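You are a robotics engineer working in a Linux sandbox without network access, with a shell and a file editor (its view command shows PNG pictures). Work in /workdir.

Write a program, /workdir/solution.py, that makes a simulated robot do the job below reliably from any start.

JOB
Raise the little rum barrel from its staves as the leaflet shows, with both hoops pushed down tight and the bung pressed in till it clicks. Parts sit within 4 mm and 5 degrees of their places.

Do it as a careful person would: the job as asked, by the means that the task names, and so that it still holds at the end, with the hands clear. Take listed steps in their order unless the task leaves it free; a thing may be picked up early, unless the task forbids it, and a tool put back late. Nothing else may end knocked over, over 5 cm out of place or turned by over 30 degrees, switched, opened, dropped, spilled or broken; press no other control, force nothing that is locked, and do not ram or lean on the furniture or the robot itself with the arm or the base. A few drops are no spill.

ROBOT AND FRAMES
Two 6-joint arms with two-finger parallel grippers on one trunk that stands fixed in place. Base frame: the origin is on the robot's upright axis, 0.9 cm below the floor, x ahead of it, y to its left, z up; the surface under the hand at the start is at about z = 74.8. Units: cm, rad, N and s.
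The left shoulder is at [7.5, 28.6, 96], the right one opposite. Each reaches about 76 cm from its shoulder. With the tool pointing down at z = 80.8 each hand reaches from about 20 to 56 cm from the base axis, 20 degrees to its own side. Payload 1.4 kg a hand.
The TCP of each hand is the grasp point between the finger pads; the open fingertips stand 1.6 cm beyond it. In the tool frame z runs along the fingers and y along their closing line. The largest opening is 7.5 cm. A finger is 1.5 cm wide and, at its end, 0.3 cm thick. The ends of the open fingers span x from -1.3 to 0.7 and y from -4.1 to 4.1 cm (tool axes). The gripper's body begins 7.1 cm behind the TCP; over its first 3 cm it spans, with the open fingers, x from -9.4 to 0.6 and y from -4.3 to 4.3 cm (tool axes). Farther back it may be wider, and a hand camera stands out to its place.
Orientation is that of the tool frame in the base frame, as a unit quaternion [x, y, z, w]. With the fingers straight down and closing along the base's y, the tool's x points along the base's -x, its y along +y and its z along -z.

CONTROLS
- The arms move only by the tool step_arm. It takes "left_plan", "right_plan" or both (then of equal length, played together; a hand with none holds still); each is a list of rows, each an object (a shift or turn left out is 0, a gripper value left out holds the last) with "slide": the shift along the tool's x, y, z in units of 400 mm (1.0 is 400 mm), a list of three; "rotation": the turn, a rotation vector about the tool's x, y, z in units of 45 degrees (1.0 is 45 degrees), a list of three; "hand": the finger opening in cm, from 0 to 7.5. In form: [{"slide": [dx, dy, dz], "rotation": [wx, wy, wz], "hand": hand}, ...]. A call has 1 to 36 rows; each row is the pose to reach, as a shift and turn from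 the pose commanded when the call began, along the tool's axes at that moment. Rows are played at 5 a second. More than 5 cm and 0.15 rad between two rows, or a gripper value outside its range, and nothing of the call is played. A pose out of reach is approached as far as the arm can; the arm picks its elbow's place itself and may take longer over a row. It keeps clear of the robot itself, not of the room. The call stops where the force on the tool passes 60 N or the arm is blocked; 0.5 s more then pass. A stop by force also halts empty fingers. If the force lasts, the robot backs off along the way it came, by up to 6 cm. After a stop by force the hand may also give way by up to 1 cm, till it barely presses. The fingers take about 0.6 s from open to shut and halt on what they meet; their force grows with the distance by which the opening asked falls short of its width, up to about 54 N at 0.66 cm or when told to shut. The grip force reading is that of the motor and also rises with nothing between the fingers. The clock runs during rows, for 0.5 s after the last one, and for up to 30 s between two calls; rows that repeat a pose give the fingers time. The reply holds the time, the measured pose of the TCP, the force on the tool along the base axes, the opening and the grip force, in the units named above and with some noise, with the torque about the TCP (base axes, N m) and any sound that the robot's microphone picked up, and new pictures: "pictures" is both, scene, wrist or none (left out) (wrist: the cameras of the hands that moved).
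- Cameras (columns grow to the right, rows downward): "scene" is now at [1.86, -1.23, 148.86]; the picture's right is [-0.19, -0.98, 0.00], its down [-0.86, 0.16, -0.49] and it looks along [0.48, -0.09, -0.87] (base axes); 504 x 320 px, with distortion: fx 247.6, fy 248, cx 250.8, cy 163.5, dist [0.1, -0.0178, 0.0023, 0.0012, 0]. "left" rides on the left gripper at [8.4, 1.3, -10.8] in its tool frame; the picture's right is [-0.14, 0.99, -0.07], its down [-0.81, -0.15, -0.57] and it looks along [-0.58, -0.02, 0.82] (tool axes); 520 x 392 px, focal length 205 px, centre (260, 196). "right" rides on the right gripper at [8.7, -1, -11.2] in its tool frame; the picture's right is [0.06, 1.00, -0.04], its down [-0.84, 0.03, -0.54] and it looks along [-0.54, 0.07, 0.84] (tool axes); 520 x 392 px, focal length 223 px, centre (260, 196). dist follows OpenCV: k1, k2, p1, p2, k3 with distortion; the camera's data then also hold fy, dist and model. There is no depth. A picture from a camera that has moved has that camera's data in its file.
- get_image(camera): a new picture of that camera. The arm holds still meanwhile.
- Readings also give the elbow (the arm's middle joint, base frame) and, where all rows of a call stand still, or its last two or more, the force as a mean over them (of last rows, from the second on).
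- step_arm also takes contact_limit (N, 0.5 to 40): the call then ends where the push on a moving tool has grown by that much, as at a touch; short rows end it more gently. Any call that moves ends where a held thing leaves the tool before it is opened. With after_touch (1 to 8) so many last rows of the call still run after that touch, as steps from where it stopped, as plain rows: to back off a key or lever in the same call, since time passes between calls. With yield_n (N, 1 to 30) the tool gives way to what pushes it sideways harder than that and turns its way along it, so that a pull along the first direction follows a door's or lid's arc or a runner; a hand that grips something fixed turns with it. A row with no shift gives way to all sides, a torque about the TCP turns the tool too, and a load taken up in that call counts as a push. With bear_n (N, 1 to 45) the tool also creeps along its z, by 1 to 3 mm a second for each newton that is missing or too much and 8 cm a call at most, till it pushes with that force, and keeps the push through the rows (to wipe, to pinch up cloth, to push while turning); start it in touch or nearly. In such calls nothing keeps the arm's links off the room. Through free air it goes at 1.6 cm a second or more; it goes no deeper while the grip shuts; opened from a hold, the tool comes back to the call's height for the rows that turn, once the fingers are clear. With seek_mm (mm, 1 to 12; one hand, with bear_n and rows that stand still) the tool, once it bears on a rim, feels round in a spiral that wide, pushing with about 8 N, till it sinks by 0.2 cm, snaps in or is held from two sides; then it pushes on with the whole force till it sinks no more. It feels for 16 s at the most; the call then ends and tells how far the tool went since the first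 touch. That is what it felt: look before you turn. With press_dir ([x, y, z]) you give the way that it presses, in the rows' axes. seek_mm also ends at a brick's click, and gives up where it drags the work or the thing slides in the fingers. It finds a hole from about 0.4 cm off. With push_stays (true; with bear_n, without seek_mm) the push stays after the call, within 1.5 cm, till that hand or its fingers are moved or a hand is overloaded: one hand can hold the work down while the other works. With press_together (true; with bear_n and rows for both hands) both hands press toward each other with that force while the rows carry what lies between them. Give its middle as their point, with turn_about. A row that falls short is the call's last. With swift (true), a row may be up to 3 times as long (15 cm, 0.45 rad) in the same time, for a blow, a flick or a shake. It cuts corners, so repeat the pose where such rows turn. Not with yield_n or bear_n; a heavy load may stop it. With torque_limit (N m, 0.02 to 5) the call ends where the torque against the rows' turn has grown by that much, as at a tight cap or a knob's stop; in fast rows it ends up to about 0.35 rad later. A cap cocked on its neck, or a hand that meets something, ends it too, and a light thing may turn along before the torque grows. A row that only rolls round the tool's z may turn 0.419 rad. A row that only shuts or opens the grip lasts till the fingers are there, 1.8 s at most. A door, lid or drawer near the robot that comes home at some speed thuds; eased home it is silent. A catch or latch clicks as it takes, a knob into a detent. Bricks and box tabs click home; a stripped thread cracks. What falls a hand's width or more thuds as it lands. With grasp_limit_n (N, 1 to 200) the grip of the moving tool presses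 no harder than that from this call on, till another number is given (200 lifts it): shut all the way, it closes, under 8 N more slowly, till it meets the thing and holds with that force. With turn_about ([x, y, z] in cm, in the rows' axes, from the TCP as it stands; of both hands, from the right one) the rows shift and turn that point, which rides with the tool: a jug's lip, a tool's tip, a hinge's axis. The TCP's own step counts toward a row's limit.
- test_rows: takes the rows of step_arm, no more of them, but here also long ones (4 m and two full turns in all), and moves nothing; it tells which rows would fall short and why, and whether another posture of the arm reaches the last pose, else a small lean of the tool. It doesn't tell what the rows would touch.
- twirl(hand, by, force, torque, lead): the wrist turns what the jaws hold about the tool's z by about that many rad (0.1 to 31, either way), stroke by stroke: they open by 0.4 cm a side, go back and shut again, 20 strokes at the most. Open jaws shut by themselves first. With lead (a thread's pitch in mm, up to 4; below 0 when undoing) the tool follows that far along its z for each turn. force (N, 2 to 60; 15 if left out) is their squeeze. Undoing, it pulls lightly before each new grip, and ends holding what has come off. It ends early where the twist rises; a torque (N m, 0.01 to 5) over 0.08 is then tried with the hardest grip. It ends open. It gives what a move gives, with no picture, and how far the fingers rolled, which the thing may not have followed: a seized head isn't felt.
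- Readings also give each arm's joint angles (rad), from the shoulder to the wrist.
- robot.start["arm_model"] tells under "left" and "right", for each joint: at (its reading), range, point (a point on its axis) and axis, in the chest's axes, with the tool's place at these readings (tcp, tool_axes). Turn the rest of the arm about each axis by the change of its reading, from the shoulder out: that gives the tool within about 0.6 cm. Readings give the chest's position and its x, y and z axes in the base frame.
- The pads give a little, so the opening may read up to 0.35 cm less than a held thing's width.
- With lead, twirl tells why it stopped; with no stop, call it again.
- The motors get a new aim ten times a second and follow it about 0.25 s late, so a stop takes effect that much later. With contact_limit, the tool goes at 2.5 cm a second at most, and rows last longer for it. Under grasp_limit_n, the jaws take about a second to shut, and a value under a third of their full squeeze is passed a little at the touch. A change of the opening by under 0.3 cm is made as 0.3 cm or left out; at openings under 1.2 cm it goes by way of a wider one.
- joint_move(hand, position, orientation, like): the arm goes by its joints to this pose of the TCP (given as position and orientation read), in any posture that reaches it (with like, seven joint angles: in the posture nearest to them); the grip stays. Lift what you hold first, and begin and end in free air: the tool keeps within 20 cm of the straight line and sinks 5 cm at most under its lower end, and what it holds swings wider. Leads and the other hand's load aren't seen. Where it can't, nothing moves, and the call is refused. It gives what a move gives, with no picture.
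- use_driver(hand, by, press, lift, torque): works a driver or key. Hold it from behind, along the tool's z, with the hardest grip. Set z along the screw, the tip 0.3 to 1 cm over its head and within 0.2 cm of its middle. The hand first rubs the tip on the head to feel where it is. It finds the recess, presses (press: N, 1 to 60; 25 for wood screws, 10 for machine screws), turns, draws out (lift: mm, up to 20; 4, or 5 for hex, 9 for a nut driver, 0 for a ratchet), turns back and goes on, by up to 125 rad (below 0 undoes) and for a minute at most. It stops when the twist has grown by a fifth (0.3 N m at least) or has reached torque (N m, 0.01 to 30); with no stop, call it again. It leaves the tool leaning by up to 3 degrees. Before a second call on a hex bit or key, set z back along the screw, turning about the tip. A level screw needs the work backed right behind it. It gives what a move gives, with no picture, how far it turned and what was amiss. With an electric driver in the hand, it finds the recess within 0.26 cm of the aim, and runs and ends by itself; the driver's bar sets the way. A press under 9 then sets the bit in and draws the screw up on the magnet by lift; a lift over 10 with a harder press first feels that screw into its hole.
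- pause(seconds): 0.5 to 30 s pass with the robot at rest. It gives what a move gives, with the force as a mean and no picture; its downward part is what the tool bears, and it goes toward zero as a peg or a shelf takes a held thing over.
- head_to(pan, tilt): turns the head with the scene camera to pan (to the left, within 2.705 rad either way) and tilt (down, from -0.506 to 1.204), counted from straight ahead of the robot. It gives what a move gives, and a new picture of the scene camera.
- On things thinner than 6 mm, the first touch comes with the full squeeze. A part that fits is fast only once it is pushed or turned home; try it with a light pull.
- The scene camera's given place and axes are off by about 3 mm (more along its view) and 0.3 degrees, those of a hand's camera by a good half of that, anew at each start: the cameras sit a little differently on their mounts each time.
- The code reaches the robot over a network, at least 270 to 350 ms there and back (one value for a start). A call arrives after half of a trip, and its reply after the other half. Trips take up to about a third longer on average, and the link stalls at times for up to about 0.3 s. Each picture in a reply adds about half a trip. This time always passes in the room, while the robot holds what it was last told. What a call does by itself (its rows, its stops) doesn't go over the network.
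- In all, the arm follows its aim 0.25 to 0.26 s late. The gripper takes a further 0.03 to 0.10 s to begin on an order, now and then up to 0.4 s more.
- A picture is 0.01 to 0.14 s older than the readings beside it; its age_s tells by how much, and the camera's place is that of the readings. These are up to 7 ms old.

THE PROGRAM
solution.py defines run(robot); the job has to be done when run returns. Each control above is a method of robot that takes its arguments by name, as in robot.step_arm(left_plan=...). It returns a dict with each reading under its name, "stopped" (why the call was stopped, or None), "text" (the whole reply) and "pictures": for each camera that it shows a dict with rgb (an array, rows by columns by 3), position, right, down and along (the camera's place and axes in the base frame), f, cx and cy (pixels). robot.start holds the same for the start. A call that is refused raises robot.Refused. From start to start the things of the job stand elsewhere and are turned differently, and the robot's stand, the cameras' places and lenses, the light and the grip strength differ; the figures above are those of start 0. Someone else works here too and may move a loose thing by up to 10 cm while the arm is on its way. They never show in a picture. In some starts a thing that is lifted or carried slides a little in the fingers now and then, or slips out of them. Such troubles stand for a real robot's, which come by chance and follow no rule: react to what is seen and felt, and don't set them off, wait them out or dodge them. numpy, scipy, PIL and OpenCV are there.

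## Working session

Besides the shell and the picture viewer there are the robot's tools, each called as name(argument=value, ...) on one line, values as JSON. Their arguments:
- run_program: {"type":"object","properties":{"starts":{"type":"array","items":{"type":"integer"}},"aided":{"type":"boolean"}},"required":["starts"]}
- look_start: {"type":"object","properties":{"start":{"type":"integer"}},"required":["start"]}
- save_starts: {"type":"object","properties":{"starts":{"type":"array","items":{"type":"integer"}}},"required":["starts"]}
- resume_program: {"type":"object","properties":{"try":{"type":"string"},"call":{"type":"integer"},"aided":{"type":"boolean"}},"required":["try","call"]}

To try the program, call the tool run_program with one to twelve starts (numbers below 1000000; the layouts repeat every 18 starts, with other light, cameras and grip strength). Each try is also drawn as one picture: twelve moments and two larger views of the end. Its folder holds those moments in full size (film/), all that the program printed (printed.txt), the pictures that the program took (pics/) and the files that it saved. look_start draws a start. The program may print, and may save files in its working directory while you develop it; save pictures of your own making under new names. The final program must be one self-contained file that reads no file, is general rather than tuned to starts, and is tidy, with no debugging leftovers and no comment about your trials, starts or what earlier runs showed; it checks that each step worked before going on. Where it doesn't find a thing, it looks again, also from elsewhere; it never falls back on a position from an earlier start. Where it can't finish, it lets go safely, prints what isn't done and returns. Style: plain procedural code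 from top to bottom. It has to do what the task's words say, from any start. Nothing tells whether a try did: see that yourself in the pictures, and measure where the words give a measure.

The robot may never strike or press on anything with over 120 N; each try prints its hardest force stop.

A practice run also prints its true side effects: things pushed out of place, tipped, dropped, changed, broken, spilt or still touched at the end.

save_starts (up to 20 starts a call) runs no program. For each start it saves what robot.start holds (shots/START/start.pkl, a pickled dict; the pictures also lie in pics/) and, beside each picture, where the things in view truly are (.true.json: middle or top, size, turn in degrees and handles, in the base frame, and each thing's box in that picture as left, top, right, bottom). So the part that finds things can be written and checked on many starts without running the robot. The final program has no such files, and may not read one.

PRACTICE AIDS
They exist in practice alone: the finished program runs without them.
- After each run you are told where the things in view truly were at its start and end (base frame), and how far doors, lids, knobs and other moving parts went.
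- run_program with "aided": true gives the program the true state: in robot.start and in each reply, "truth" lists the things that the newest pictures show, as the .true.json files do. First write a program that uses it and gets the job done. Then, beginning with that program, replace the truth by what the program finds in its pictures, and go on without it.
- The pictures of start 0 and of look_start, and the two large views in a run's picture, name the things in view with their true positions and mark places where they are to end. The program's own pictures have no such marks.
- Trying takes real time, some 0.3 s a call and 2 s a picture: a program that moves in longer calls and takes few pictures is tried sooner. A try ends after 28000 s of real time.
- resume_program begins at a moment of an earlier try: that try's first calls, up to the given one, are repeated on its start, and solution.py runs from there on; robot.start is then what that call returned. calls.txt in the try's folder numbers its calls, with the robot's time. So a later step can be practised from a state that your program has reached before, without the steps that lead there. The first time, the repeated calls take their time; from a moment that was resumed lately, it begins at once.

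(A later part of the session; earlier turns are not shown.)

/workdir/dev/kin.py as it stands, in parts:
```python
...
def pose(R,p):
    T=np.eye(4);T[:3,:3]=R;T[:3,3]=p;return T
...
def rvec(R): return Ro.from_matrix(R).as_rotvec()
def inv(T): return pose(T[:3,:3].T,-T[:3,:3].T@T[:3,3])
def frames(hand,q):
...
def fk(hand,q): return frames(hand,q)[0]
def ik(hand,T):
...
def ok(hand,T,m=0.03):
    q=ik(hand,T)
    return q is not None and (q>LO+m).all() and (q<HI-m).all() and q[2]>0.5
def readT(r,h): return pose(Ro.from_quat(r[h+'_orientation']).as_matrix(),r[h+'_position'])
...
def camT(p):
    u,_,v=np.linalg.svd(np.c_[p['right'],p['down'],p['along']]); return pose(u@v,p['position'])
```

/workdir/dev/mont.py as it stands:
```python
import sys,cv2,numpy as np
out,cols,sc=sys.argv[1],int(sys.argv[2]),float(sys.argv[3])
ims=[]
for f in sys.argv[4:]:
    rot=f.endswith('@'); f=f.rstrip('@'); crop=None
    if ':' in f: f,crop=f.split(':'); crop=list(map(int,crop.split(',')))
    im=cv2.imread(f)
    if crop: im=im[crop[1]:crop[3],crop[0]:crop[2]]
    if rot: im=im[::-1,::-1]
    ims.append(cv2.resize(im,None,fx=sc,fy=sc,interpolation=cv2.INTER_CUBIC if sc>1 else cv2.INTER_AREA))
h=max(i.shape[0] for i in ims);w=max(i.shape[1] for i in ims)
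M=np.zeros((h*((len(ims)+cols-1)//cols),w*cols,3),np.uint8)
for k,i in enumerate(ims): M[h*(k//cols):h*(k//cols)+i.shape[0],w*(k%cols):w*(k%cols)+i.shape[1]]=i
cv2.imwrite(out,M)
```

View /workdir/pics/m.png

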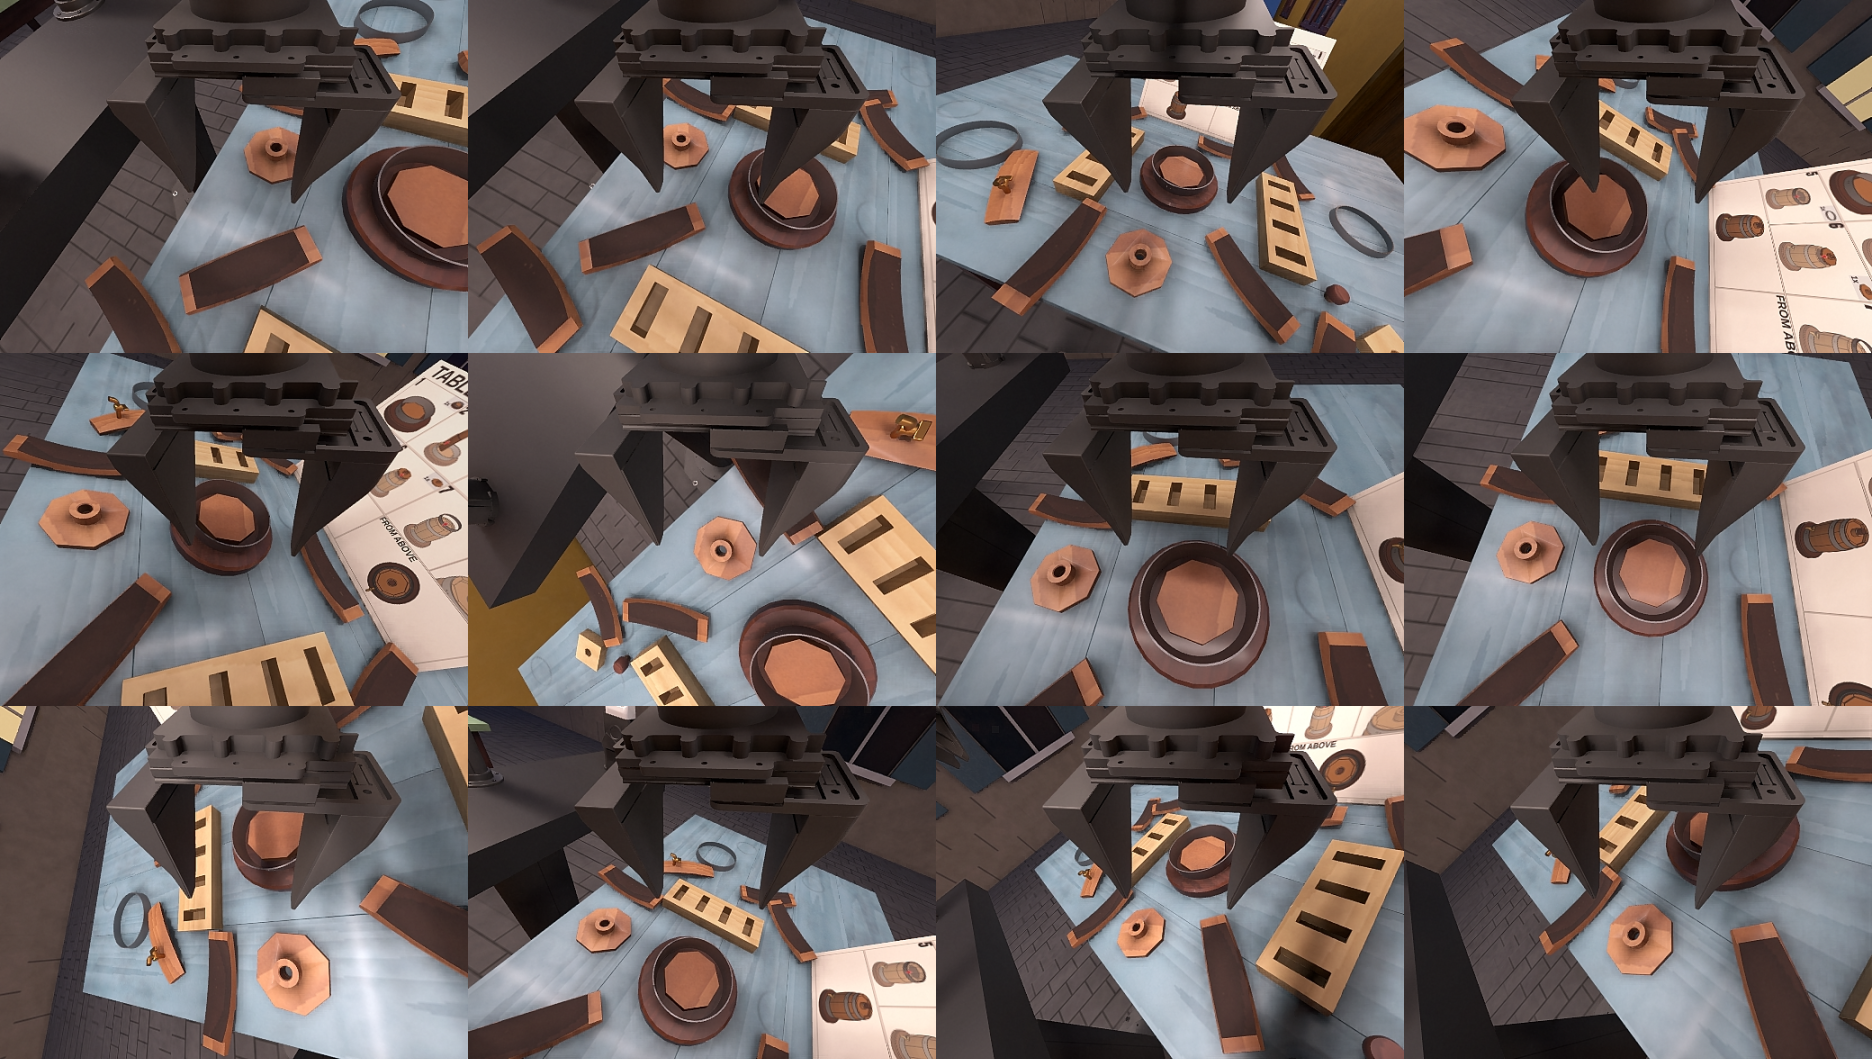

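```bash
cd /workdir/dev; cat > sfm.py <<'E'
import pickle,sys; from kin import *
import scipy.sparse as sp, scipy.sparse.linalg as spl
np.set_printoptions(precision=2,suppress=True,linewidth=170)
D=sys.argv[1]
st,log=pickle.load(open(D+'/log.pkl','rb'))
V=[dict(h=l['h'],pic=l['r']['pictures'][l['h']],T=readT(l['r'],l['h']),l=l) for l in log if l['r'].get('pictures')]
mask={}
for h in ['left','right']:
    A=np.array([v['pic']['rgb'].max(2) for v in V if v['h']==h]); m=(np.percentile(A,85,axis=0)<115); m[:150]=0
    mask[h]=(cv2.dilate(m.astype(np.uint8),np.ones((13,13)))==0).astype(np.uint8)
sift=cv2.SIFT_create(1200,contrastThreshold=0.012,enable_precise_upscale=True)
for v in V:
    p=v['pic'];k,d=sift.detectAndCompute(cv2.cvtColor(p['rgb'],cv2.COLOR_RGB2GRAY),mask[v['h']])
    v['x']=(np.array([a.pt for a in k])+0.5-[p['cx'],p['cy']])/p['f']; v['d']=np.sqrt(d/d.sum(1,keepdims=True)); v['C']=camT(p)
def tri(Cs,xs):
    A=np.zeros((3,3));b=np.zeros(3)
    for C,x in zip(Cs,xs):
        d=C[:3,:3]@[*x,1];d/=np.linalg.norm(d);M=np.eye(3)-np.outer(d,d);A+=M;b+=M@C[:3,3]
    return np.linalg.solve(A+1e-9*np.eye(3),b)
M=[]
for i,a in enumerate(V):
    for j,b in enumerate(V[:i]):
        S=a['d']@b['d'].T; m=S.argmax(1); s2=np.partition(S,-2,1)[:,-2]; s1=S.max(1)
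        g=np.where((2-2*s1<0.6*(2-2*s2))&(S.argmax(0)[m]==np.arange(len(m))))[0]
        if len(g)<10: continue
        da=np.c_[a['x'][g],np.ones(len(g))]@a['C'][:3,:3].T; db=np.c_[b['x'][m[g]],np.ones(len(g))]@b['C'][:3,:3].T
        pa=a['C'][:3,3]+da*((76-a['C'][2,3])/np.minimum(da[:,2],-1e-3))[:,None]; pb=b['C'][:3,3]+db*((76-b['C'][2,3])/np.minimum(db[:,2],-1e-3))[:,None]
        E,inl=cv2.findEssentialMat(a['x'][g],b['x'][m[g]],np.eye(3),cv2.USAC_MAGSAC,0.99,1/210)
        if E is None or inl.sum()<10: continue
        M+=[(i,k,j,m[k]) for k in g[inl[:,0]>0][:60]]
M=np.array(M);print(len(M))
I,J=M[:,0],M[:,2]; xa=np.array([[*V[i]['x'][k],1] for i,k in M[:,:2]]); xb=np.array([[*V[i]['x'][k],1] for i,k in M[:,2:]])
C=np.array([v['C'] for v in V]); C0=C.copy(); n=len(V)
def res(Ca,Cb):
    da=np.einsum('nij,nj->ni',Ca[I,:3,:3],xa); db=np.einsum('nij,nj->ni',Cb[J,:3,:3],xb); t=Cb[J,:3,3]-Ca[I,:3,3]
    na=np.cross(t,db);nb=np.cross(t,da)
    return 210*(da*na).sum(1)/np.sqrt((na**2).sum(1)+(nb**2).sum(1)+2)
def upd(C,d):
    C=C.copy(); C[:,:3,:3]=Ro.from_rotvec(d[:,:3]).as_matrix()@C[:,:3,:3]; C[:,:3,3]+=d[:,3:]; return C
for sig in [10,10,5,5,3,3,2,2,1,1,1,.5,.5,.5,.3,.3,.3,.3,.3,.3]:
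    r=res(C,C); Jm=sp.lil_matrix((1,1)); rows=[];cols=[];vals=[]
    for k in range(6):
        d=np.zeros((n,6));d[:,k]=1e-5;Cd=upd(C,d)
        rows+=[np.arange(len(r))]*2;cols+=[I*6+k,J*6+k];vals+=[(res(Cd,C)-r)/1e-5,(res(C,Cd)-r)/1e-5]
    Jm=sp.csr_matrix((np.concatenate(vals),(np.concatenate(rows),np.concatenate(cols))),shape=(len(r),6*n))
    w=1/(1+(r/sig)**2)**2/sig**2
    e=np.c_[Ro.from_matrix(C[:,:3,:3]@C0[:,:3,:3].transpose(0,2,1)).as_rotvec(),C[:,:3,3]-C0[:,:3,3]].ravel(); P=np.tile([1/.1**2]*3+[1/1.**2]*3,n)
    H=(Jm.T@sp.diags(w)@Jm).toarray()+np.diag(P)
    C=upd(C,-np.linalg.solve(H,Jm.T@(w*r)+P*e).reshape(n,6))
print(np.percentile(abs(r),[25,50,75,90]))
cnt=np.bincount(np.r_[I[abs(r)<.6],J[abs(r)<.6]],minlength=n)
for i in list(range(0,12))+list(range(50,62))+list(range(95,n,4)):
    v=V[i]; Tt=C[i]@inv(C0[i])@v['T']
    print(i,v['h'][0],cnt[i],'rot(base)',np.degrees(rvec(Tt[:3,:3]@v['T'][:3,:3].T)),'tool',np.degrees(rvec((inv(v['T'])@Tt)[:3,:3])),'tcp',Tt[:3,3]-v['T'][:3,3])
pickle.dump((C,cnt),open(D+'/sfm.pkl','wb'))
E
time python3 sfm.py ../runs/006_start7
```

```text
61360
[0.05 0.14 0.37 0.86]
0 l 848 rot(base) [ 2.14 -0.82 -0.2 ] tool [-1.75 -1.13  0.98] tcp [ 0.52  0.34 -0.05]
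1 l 827 rot(base) [ 2.36  0.06 -0.4 ] tool [-2.14 -0.71  0.8 ] tcp [ 0.39 -0.17  0.16]
2 l 497 rot(base) [ 2.82  0.02 -0.42] tool [-2.82  0.27  0.24] tcp [ 0.28 -0.13  0.03]
3 l 112 rot(base) [ 2.36 -0.81 -0.49] tool [0.35 2.47 0.49] tcp [-0.24 -0.02  0.09]
4 l 175 rot(base) [ 1.65 -0.25 -0.23] tool [0.93 0.43 1.34] tcp [-0.86  0.2  -0.47]
5 l 538 rot(base) [ 1.46 -0.91 -0.61] tool [0.39 1.03 1.46] tcp [-0.33  0.51 -0.16]
6 l 162 rot(base) [ 1.51 -1.61 -0.62] tool [0.16 1.98 1.14] tcp [0.3  0.56 0.32]
7 l 491 rot(base) [ 2.13 -0.91 -0.69] tool [-0.11  1.94  1.42] tcp [-0.19 -0.27 -0.14]
8 l 53 rot(base) [ 0.65 -0.73 -0.76] tool [-0.86  0.54  0.71] tcp [ 0.07 -1.04  0.48]
9 l 364 rot(base) [ 1.62 -1.3  -0.75] tool [-1.14  1.41  1.26] tcp [-0.53 -0.18  0.05]
10 l 0 rot(base) [-0. -0. -0.] tool [-0. -0.  0.] tcp [ 0. -0.  0.]
11 l 332 rot(base) [ 1.57 -1.12 -0.62] tool [-0.3   1.41  1.42] tcp [-0.23  0.27 -0.27]
50 r 778 rot(base) [-3.11  1.59  2.7 ] tool [ 2.5   1.13 -3.45] tcp [-0.06 -0.16 -0.1 ]
51 r 148 rot(base) [-4.39  1.46  1.43] tool [-1.55  2.96 -3.5 ] tcp [-0.98  0.3  -0.46]
52 r 261 rot(base) [-3.32  2.43  2.38] tool [-0.86  3.   -3.59] tcp [-0.92  0.56 -0.23]
53 r 97 rot(base) [-3.45  1.65  2.62] tool [-0.94  2.08 -4.04] tcp [0.91 0.41 0.59]
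54 r 59 rot(base) [-2.4   1.14  3.26] tool [-0.69  2.52 -3.3 ] tcp [-0.74  0.02  0.  ]
55 r 96 rot(base) [-2.64  2.19  2.9 ] tool [-0.95  2.46 -3.64] tcp [-0.56 -0.13 -0.05]
56 r 453 rot(base) [-0.34 -0.23  2.94] tool [ 1.47  1.15 -2.31] tcp [-0.76  0.6  -0.35]
57 r 306 rot(base) [-3.    0.98  2.17] tool [-2.    2.17 -2.43] tcp [-0.86 -0.01 -0.81]
58 r 89 rot(base) [-0.88  1.08  3.47] tool [ 0.21  2.54 -2.73] tcp [-0.75  0.8  -0.03]
59 r 84 rot(base) [-0.78  0.89  3.15] tool [ 0.66  2.19 -2.47] tcp [-0.31  0.33  0.12]
60 r 462 rot(base) [-1.62 -1.04  2.09] tool [ 1.11 -1.84 -1.86] tcp [ 0.09 -0.07 -0.86]
61 r 366 rot(base) [-2.37 -1.73  1.35] tool [ 2.53 -0.8  -1.83] tcp [ 0.61 -0.13 -0.78]
95 r 2115 rot(base) [-3.24  1.14  2.34] tool [ 2.69  1.45 -2.82] tcp [-0.48 -0.37 -0.46]
99 r 2176 rot(base) [-2.96  1.22  2.62] tool [ 2.48  1.44 -2.99] tcp [-0.42 -0.32 -0.32]
103 r 2090 rot(base) [-2.94  1.45  2.68] tool [ 2.55  1.57 -2.99] tcp [-0.32 -0.35 -0.21]
107 r 2116 rot(base) [-3.04  1.28  2.67] tool [ 2.57  1.48 -3.04] tcp [-0.52 -0.27 -0.38]
111 r 2040 rot(base) [-3.29  1.22  2.62] tool [ 2.73  1.52 -3.06] tcp [-0.57 -0.18 -0.47]
115 r 2099 rot(base) [-3.45  1.11  2.46] tool [ 2.79  1.51 -3.03] tcp [-0.67 -0.18 -0.63]
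119 r 2047 rot(base) [-3.32  0.99  2.26] tool [ 2.68  1.39 -2.82] tcp [-0.53 -0.31 -0.62]
123 r 2164 rot(base) [-3.06  0.88  2.36] tool [ 2.5   1.19 -2.83] tcp [-0.43 -0.31 -0.36]
127 r 232 rot(base) [-1.88  3.9   2.1 ] tool [ 1.47  3.44 -3.03] tcp [-1.28  1.17 -0.86]
real	1m44.846s
user	3m15.311s
sys	0m0.766s
```

```bash
cd /workdir/dev; cat >> sfm.py <<'E'
pickle.dump((C,cnt,I,J,xa,xb,r,H-np.diag(P)),open(D+'/sfm.pkl','wb'))
E
(OMP_NUM_THREADS=1 OPENBLAS_NUM_THREADS=1 python3 sfm.py ../runs/006_start7 >/dev/null &  OMP_NUM_THREADS=1 OPENBLAS_NUM_THREADS=1 python3 sfm.py ../runs/006_start15 | head -3; wait)
cat > fitm.py <<'E'
import pickle,sys; from kin import *
np.set_printoptions(precision=2,suppress=True,linewidth=170)
D=sys.argv[1]
st,log=pickle.load(open(D+'/log.pkl','rb')); C,cnt,I,J,xa,xb,r,H=pickle.load(open(D+'/sfm.pkl','rb'))
V=[dict(h=l['h'],C=camT(l['r']['pictures'][l['h']]),T=readT(l['r'],l['h']),l=l) for l in log if l['r'].get('pictures')]
n=len(V)
for h in ['left','right']:
    X=np.array([inv(v['T'])@v['C'] for v in V if v['h']==h]); Xm=pose(Ro.from_matrix(X[:,:3,:3]).mean().as_matrix(),X[:,:3,3].mean(0)); print(h,Xm[:3,3],X[:,:3,3].std(0))
    for v in V:
        if v['h']==h: v['q']=ik(h,v['C']@inv(Xm)); v['X']=Xm
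def torque(h,q):
    T,P,A=frames(h,q); ms=[(1,1.5,(P[1]+P[2])/2),(2,1.0,(P[2]+P[3])/2),(3,.45,(P[3]+P[4])/2+2*A[4]*(-1 if h=='right' else 1)),(4,.4,P[4]+2*T[:3,2]),(5,.6,(T@[-3.5,0,-9,1])[:3])]
    return np.array([sum(np.cross(c-P[j],[0,0,-m*.0981])@A[j] for k,m,c in ms if k>=j) for j in range(6)])
e=[];B={k:[] for k in 'off mount tq sg gain dir base'.split()}; JJ=[]
for v,c in zip(V,C):
    e.append(np.r_[rvec(c[:3,:3]@v['C'][:3,:3].T),c[:3,3]-v['C'][:3,3]])
    T,P,A=frames(v['h'],v['q']); Jc=np.r_[A.T,np.cross(A,(c[:3,3]+v['C'][:3,3])/2-P).T]; tq=torque(v['h'],v['q']); v['tq']=tq; JJ.append(Jc)
    two=lambda M: np.c_[M,0*M] if v['h']=='left' else np.c_[0*M,M]
    B['off'].append(two(Jc)); B['tq'].append(two(Jc*tq/np.array([1,5,5,1,1,.3]))); B['sg'].append(two(Jc*np.tanh(tq/.05))); B['gain'].append(two(Jc*(v['q']-[.5,.5,1.3,1,1.57,0]))); B['dir'].append(two(Jc*np.sign(v['l']['q']-v['l']['q0'])))
    B['mount'].append(two(np.kron(np.diag([.1,4]),T[:3,:3])))
    B['base'].append(two(np.block([[np.eye(3),np.zeros((3,3))],[np.cross(np.eye(3),c[:3,3]-P[0]).T,20*np.eye(3)]])))
e=np.concatenate(e); B={k:np.vstack(b) for k,b in B.items()}
N=np.linalg.inv(H/4+np.diag(np.tile([1/.3**2]*3+[1/10.**2]*3,n)))
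import scipy.linalg as sl
Jb=sl.block_diag(*JJ)
def ev(keys,sj,show=False):
    A=np.hstack([B[k]*s for k,s in keys.items()]); S=N+A@A.T+Jb@Jb.T*sj**2
    L=sl.cho_factor(S); a=sl.cho_solve(L,e); print(keys,sj,'chi %.0f nll %.0f'%(e@a,e@a+2*np.log(np.diag(L[0])).sum()))
    if show:
        for k,s in keys.items(): print('  ',k,np.degrees(s*s*B[k].T@a))
        d=np.degrees(sj**2*Jb.T@a).reshape(n,6); print(d[cnt>200].std(0))
for sj in [.002,.005,.01]: ev(dict(off=.03,mount=.03),sj)
for k in 'tq sg gain dir base'.split(): ev({'off':.03,'mount':.03,k:.01},.002)
for sj in [.0005,.001,.002,.004]: ev({'off':.03,'mount':.03,'tq':.01,'sg':.01,'gain':.01,'dir':.003,'base':.003},sj,sj==.002)
E
python3 fitm.py ../runs/006_start7; python3 fitm.py ../runs/006_start15
```

```text
84617
[0.06 0.16 0.4  1.08]
0 l 417 rot(base) [-1.43  1.84  5.85] tool [-0.36  0.22 -6.28] tcp [ 0.98 -0.44  0.1 ]
left [  8.     0.22 -10.82] [0.02 0.02 0.01]
right [  7.93  -1.32 -11.12] [0.02 0.02 0.02]
{'off': 0.03, 'mount': 0.03} 0.002 chi 2592 nll -3574
{'off': 0.03, 'mount': 0.03} 0.005 chi 842 nll -4291
{'off': 0.03, 'mount': 0.03} 0.01 chi 337 nll -3897
{'off': 0.03, 'mount': 0.03, 'tq': 0.01} 0.002 chi 2095 nll -4043
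{'off': 0.03, 'mount': 0.03, 'sg': 0.01} 0.002 chi 2238 nll -3896
{'off': 0.03, 'mount': 0.03, 'gain': 0.01} 0.002 chi 2198 nll -3916
{'off': 0.03, 'mount': 0.03, 'dir': 0.01} 0.002 chi 2371 nll -3713
{'off': 0.03, 'mount': 0.03, 'base': 0.01} 0.002 chi 2255 nll -3895
{'off': 0.03, 'mount': 0.03, 'tq': 0.01, 'sg': 0.01, 'gain': 0.01, 'dir': 0.003, 'base': 0.003} 0.0005 chi 5796 nll -1263
{'off': 0.03, 'mount': 0.03, 'tq': 0.01, 'sg': 0.01, 'gain': 0.01, 'dir': 0.003, 'base': 0.003} 0.001 chi 3276 nll -3331
{'off': 0.03, 'mount': 0.03, 'tq': 0.01, 'sg': 0.01, 'gain': 0.01, 'dir': 0.003, 'base': 0.003} 0.002 chi 1705 nll -4310
   off [ 1.21 -1.38  1.36 -0.67  1.36  1.38 -0.03 -0.61  0.16  2.69  1.84 -3.92]
   mount [ 0.67 -0.03 -0.73  1.02  1.14  3.06 -0.62  2.67 -0.58  0.51  1.22  0.24]
   tq [ 0.    0.9  -0.49  0.65  0.37 -0.04  0.    0.57 -0.23  0.58 -0.09 -0.02]
   sg [ 0.   -0.15  0.15  0.09  0.05 -0.07  0.   -0.07  0.02  0.06  0.13 -0.27]
   gain [ 0.06 -1.14 -0.2  -0.12 -0.44 -0.02 -0.19 -0.59 -0.11 -0.03 -0.47 -0.1 ]
   dir [-0.13  0.01  0.01  0.02  0.04 -0.08 -0.13 -0.07  0.02 -0.03 -0.03 -0.01]
   base [-0.15 -0.07 -0.02  0.01 -0.49  0.24 -0.54  0.05  0.04 -0.01  0.5  -0.23]
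[0.1  0.09 0.13 0.09 0.08 0.11]
{'off': 0.03, 'mount': 0.03, 'tq': 0.01, 'sg': 0.01, 'gain': 0.01, 'dir': 0.003, 'base': 0.003} 0.004 chi 835 nll -4455
left [  8.04   0.49 -11.23] [0.02 0.02 0.02]
right [  7.85  -0.2  -10.79] [0.02 0.02 0.01]
{'off': 0.03, 'mount': 0.03} 0.002 chi 4572 nll -1771
{'off': 0.03, 'mount': 0.03} 0.005 chi 1348 nll -3904
{'off': 0.03, 'mount': 0.03} 0.01 chi 505 nll -3814
{'off': 0.03, 'mount': 0.03, 'tq': 0.01} 0.002 chi 4286 nll -2028
{'off': 0.03, 'mount': 0.03, 'sg': 0.01} 0.002 chi 4431 nll -1879
{'off': 0.03, 'mount': 0.03, 'gain': 0.01} 0.002 chi 4242 nll -2048
{'off': 0.03, 'mount': 0.03, 'dir': 0.01} 0.002 chi 4282 nll -1978
{'off': 0.03, 'mount': 0.03, 'base': 0.01} 0.002 chi 4189 nll -2136
{'off': 0.03, 'mount': 0.03, 'tq': 0.01, 'sg': 0.01, 'gain': 0.01, 'dir': 0.003, 'base': 0.003} 0.0005 chi 14200 nll 6873
{'off': 0.03, 'mount': 0.03, 'tq': 0.01, 'sg': 0.01, 'gain': 0.01, 'dir': 0.003, 'base': 0.003} 0.001 chi 7739 nll 910
{'off': 0.03, 'mount': 0.03, 'tq': 0.01, 'sg': 0.01, 'gain': 0.01, 'dir': 0.003, 'base': 0.003} 0.002 chi 3591 nll -2599
   off [-1.5  -0.09  0.31  0.09  1.42  5.49  0.7  -0.11 -1.64 -5.29 -1.27  1.25]
   mount [ 0.73 -0.24 -0.05 -3.97 -1.56  1.3   0.21 -0.1   2.54  0.67 -1.23 -4.48]
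   tq [ 0.    0.2  -0.35  0.34  0.17  0.01  0.   -0.38  2.93 -0.38 -0.33 -0.02]
   sg [ 0.   -0.01  0.03  0.03  0.17 -0.16  0.   -0.01 -0.18 -0.23  0.22  0.53]
   gain [-0.15 -0.17 -0.3  -0.16  0.25 -0.12 -0.04  1.38  0.11 -0.59 -0.08  0.13]
   dir [-0.18 -0.01  0.02 -0.03 -0.03 -0.02 -0.11 -0.03 -0.05 -0.02 -0.09 -0.01]
   base [ 0.12 -0.12 -0.02  0.04 -0.7   0.11 -0.46  0.14  0.12 -0.05  0.69 -0.1 ]
[0.16 0.15 0.17 0.18 0.15 0.15]
{'off': 0.03, 'mount': 0.03, 'tq': 0.01, 'sg': 0.01, 'gain': 0.01, 'dir': 0.003, 'base': 0.003} 0.004 chi 1499 nll -3924
```

```bash
cd /workdir; cat > dev/exp.py <<'E'
from kin import *
import pickle
OFF={'left':np.radians([1.21,-0.6,1.0,-0.4,1.36,1.38]),'right':np.radians([0,-.1,0,2.9,1.84,-3.92])}
LAG=np.array([3.5,12,9,8,8,7])/1000
S=dict(log=[],Q={},r=None,robot=None)
DOWN=np.diag([-1.,1,-1])
def init(robot):
    S['robot']=robot
    for h in ['left','right']:
        S['Q'][h]=np.array([-0.2,0.0,1.5,1.2,1.57,0])
        T=fk(h,S['Q'][h]); S['r']=robot.joint_move(hand=h,position=T[:3,3].tolist(),orientation=Ro.from_matrix(T[:3,:3]).as_quat().tolist())
        S['X'+h]=inv(readT(robot.start,h))@camT(robot.start['pictures'][h])
def goq(h,q,pic=True,hold=1,hand=None,**kw):
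    Q=S['Q'];T0=fk(h,Q[h]); n=1
    while True:
        Ts=[fk(h,Q[h]+(q-Q[h])*k/n) for k in range(n+1)]
        if all(np.linalg.norm((inv(a)@b)[:3,3])<4 and np.linalg.norm(rvec((inv(a)@b)[:3,:3]))<0.14 for a,b in zip(Ts,Ts[1:])): break
        n+=1
    rows=[dict(slide=((inv(T0)@T)[:3,3]/40).tolist(),rotation=(rvec((inv(T0)@T)[:3,:3])/(np.pi/4)).tolist()) for T in Ts[1:]+[Ts[-1]]*hold]
    if hand is not None: rows[0]['hand']=hand
    r=S['robot'].step_arm(**{h+'_plan':rows},pictures='wrist' if pic else 'none',**kw)
    S['log'].append(dict(h=h,q=q.copy(),q0=Q[h],r=r)); Q[h]=q.copy(); S['r']=r
    if r['stopped']: print(r['stopped'])
    return r
def go(h,T,**kw):
    q=ik(h,T)-OFF[h]; d=q-ik(h,readT(S['r'],h))
    return goq(h,q+LAG*np.clip(d/.003,-1,1),**kw)
def now(h): return fk(h,ik(h,readT(S['r'],h))+OFF[h])
PTS=np.array([[0,4,2,1],[0,-4,2,1],[-9,4,-7,1],[-9,-4,-7,1],[11,0,-10,1]]).T
def view(h,tg,dirn,dist,zmin,rng=np.random.default_rng(0),clear=None):
    best=None;X=S['X'+h];dirn=np.array(dirn)/np.linalg.norm(dirn)
    for R in Ro.random(12000,random_state=1).as_matrix():
        ray=R@X[:3,:3]@[0,-rng.uniform(.1,.45),1];ray/=np.linalg.norm(ray)
        if ray@dirn<.9: continue
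        for d in dist+np.arange(0,12.):
            T=pose(R,np.array(tg)-ray*d-R@X[:3,3])
            if (T@PTS)[2].min()<zmin or not ok(h,T,.12): continue
            if clear and not clear(T): continue
            c=d/15+np.arccos(ray@dirn)*3+.03*abs(ik(h,T)-S['Q'][h]).sum()
            if best is None or c<best[0]: best=(c,T)
            break
    return best and best[1]
def hop(h,T,z=96):
    def up(T):
        for d in np.arange(max(z-T[2,3],0),-1,-1):
            U=T.copy();U[2,3]+=max(d,0)
            if ok(h,U,.1): return U
        return T
    go(h,up(now(h)),pic=False,hold=0);go(h,up(T));return go(h,T)
def save(): pickle.dump((S['robot'].start,S['log']),open('log.pkl','wb'))
E
cat > solution.py <<'E'
import sys; sys.path.insert(0,'/workdir/dev')
from exp import *
def run(robot):
    init(robot); home=S['Q']['left'].copy()
    F=[50.9,-13.5,77.5]
    for h,L in [('right',[(F,[0,0,-1],13,81.5),(F,[.5,0,-1],13,81.5),(F,[0,.5,-1],13,81.5),(F,[0,-.6,-1],13,81.5),(F,[1,0,-.5],14,81),(F,[0,1,-.5],14,81),
        ([33.6,-11.2,76],[0,0,-1],10,79),([33.6,-11.2,76],[0,1,-.6],10,79),([33.6,-11.2,76],[0,-1,-.6],10,80),([36.8,-40,76],[0,-1,-.5],10,80),([35.5,-26.4,76],[0,0,-1],11,80),([35.5,-26.4,76],[-.7,.7,-.7],11,81),([52.8,-52.1,75.5],[0,0,-1],11,80),([52.8,-52.1,75.5],[0.5,-1,-1],11,80)]),
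        ('left',[([39.3,11.9,77],[0,0,-1],11,82),([39.3,11.9,77],[-.45,.9,-.6],11,82),([39.3,11.9,77],[.45,-.9,-.6],11,82),([39.3,11.9,77],[.9,.45,-.6],11,82),([31.8,-.8,76],[0,-1,-.5],11,81),([31.8,-.8,76],[0,0,-1],11,81),([44.7,23.3,75.5],[0,0,-1],11,81),([44.7,23.3,75.5],[0,-1,-.7],11,81)])]:
        for tg,d,dist,z in L:
            T=view(h,tg,d,dist,z)
            if T is None: print('none',tg,d); continue
            hop(h,T)
        hop(h,fk(h,home))
    save()
E
```

```text
(no output)
```

run_program(starts=[7], aided=true)

```text
start 7: the program ran to its end; ended at 181 s after 71 calls; force stops 0; side effects: none; picture: runs/007_start7/film.png
truly, at the start (base frame, cm): barrel foot middle [50.9, -13.5, 77.0], turned -105.0 degrees; tap stave middle [39.3, 11.9, 77.3], turned -63.0 degrees; oak stave middle [67.5, 6.7, 75.7], turned 35.0 degrees; oak stave middle [31.8, -0.8, 75.7], turned -99.0 degrees; oak stave middle [61.6, 14.3, 75.7], turned 112.0 degrees; oak stave middle [65.7, -23.1, 75.7], turned 3.0 degrees; oak stave middle [35.5, -26.4, 75.7], turned 133.0 degrees; oak stave middle [63.3, -38.9, 75.7], turned 111.0 degrees; oak stave middle [26.4, -36.2, 75.7], turned 68.0 degrees; wide hoop middle [44.7, 23.3, 75.4], turned -154.0 degrees; small hoop middle [52.8, -52.1, 75.3], turned 111.0 degrees; barrel head middle [33.6, -11.2, 75.7], turned 124.0 degrees; barrel bung middle [36.8, -40.0, 76.0], turned 110.0 degrees; stave block middle [48.1, -33.5, 76.1], turned -94.0 degrees; bung block middle [31.0, -45.2, 75.6], turned -60.0 degrees; stave block middle [50.3, 1.4, 76.1], turned -94.0 degrees
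truly, at the end (base frame, cm): barrel foot middle [50.9, -13.5, 77.0], turned -105.0 degrees; tap stave middle [39.3, 11.9, 77.3], turned -63.0 degrees; oak stave middle [67.5, 6.7, 75.7], turned 35.0 degrees; oak stave middle [31.8, -0.8, 75.7], turned -99.0 degrees; oak stave middle [61.6, 14.3, 75.7], turned 112.0 degrees; oak stave middle [65.7, -23.1, 75.7], turned 3.0 degrees; oak stave middle [35.5, -26.4, 75.7], turned 133.0 degrees; oak stave middle [63.3, -38.9, 75.7], turned 111.0 degrees; oak stave middle [26.4, -36.2, 75.7], turned 68.0 degrees; wide hoop middle [44.7, 23.3, 75.4], turned -154.0 degrees; small hoop middle [52.8, -52.1, 75.3], turned 111.0 degrees; barrel head middle [33.6, -11.2, 75.7], turned 124.0 degrees; barrel bung middle [36.8, -40.0, 76.0], turned 110.0 degrees; stave block middle [48.1, -33.5, 76.1], turned -94.0 degrees; bung block middle [31.0, -45.2, 75.6], turned -60.0 degrees
none [39.3, 11.9, 77] [-0.45, 0.9, -0.6]
```

```bash
cd /workdir; D=$(ls -d runs/* | tail -1); python3 dev/mont.py pics/m.png 4 0.95 $(ls $D/pics/*_right.png | sed -n '3~2p' | head -14| sed 's/$/@/') $(ls $D/pics/*_left.png | sed -n '3~2p' | head -6| sed 's/$/@/'); ls $D/pics/*_right.png | sed -n '3~2p' | xargs -n1 basename | xargs; ls $D/pics/*_left.png | sed -n '3~2p' | xargs -n1 basename | xargs
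```

```text
006_right.png 010_right.png 014_right.png 018_right.png 022_right.png 026_right.png 030_right.png 034_right.png 038_right.png 042_right.png 046_right.png 050_right.png 054_right.png 058_right.png 062_right.png
066_left.png 070_left.png 074_left.png 078_left.png 081_left.png 085_left.png 089_left.png 092_left.png
```

View /workdir/pics/m.png

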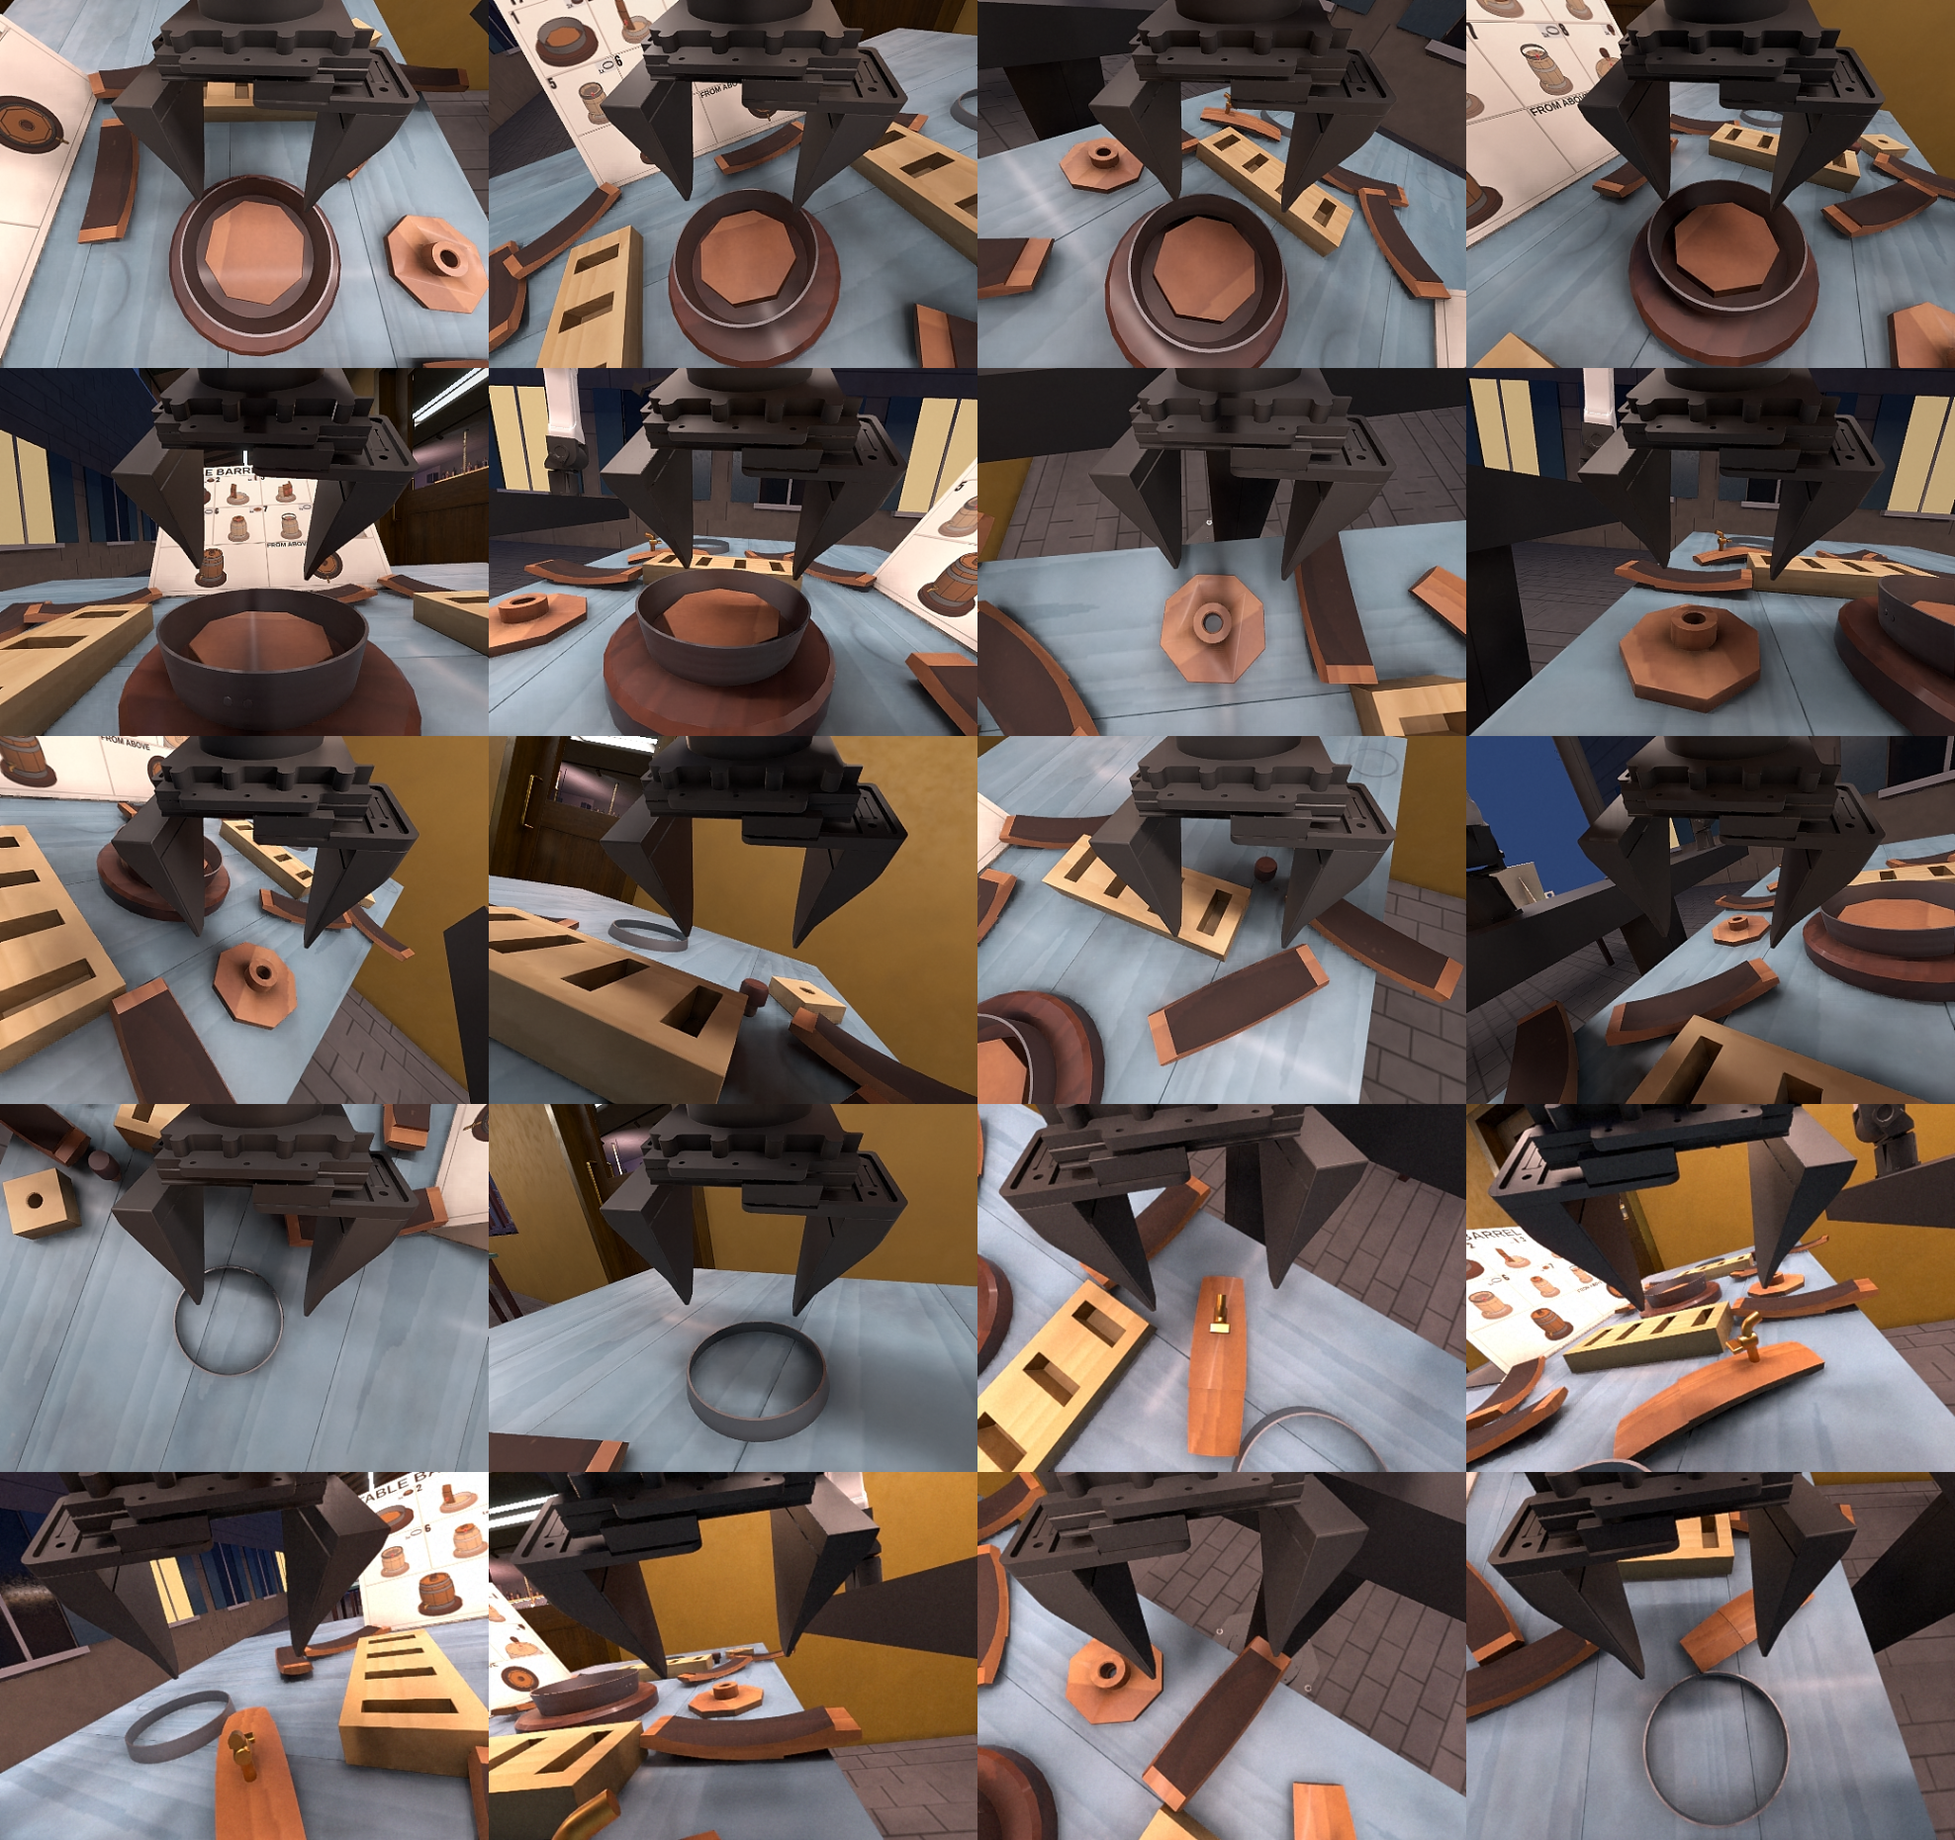

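```bash
cd /workdir; D=runs/007_start7/pics; python3 dev/mont.py pics/m.png 2 3.3 $D/078_left.png:100,70,380,220@ $D/070_left.png:120,50,400,200@ $D/022_right.png:100,0,380,170@ $D/046_right.png:100,30,380,200@ $D/034_right.png:150,10,430,200@ runs/005_start0/pics/002_right.png:180,40,460,230@; python3 -c "
from PIL import Image
im=Image.open('runs/007_start7/film.png');print(im.size); w,h=im.size; im.crop((0,h*55//100,w,h)).save('pics/m2.png')"
```

```text
(1280, 1000)
```

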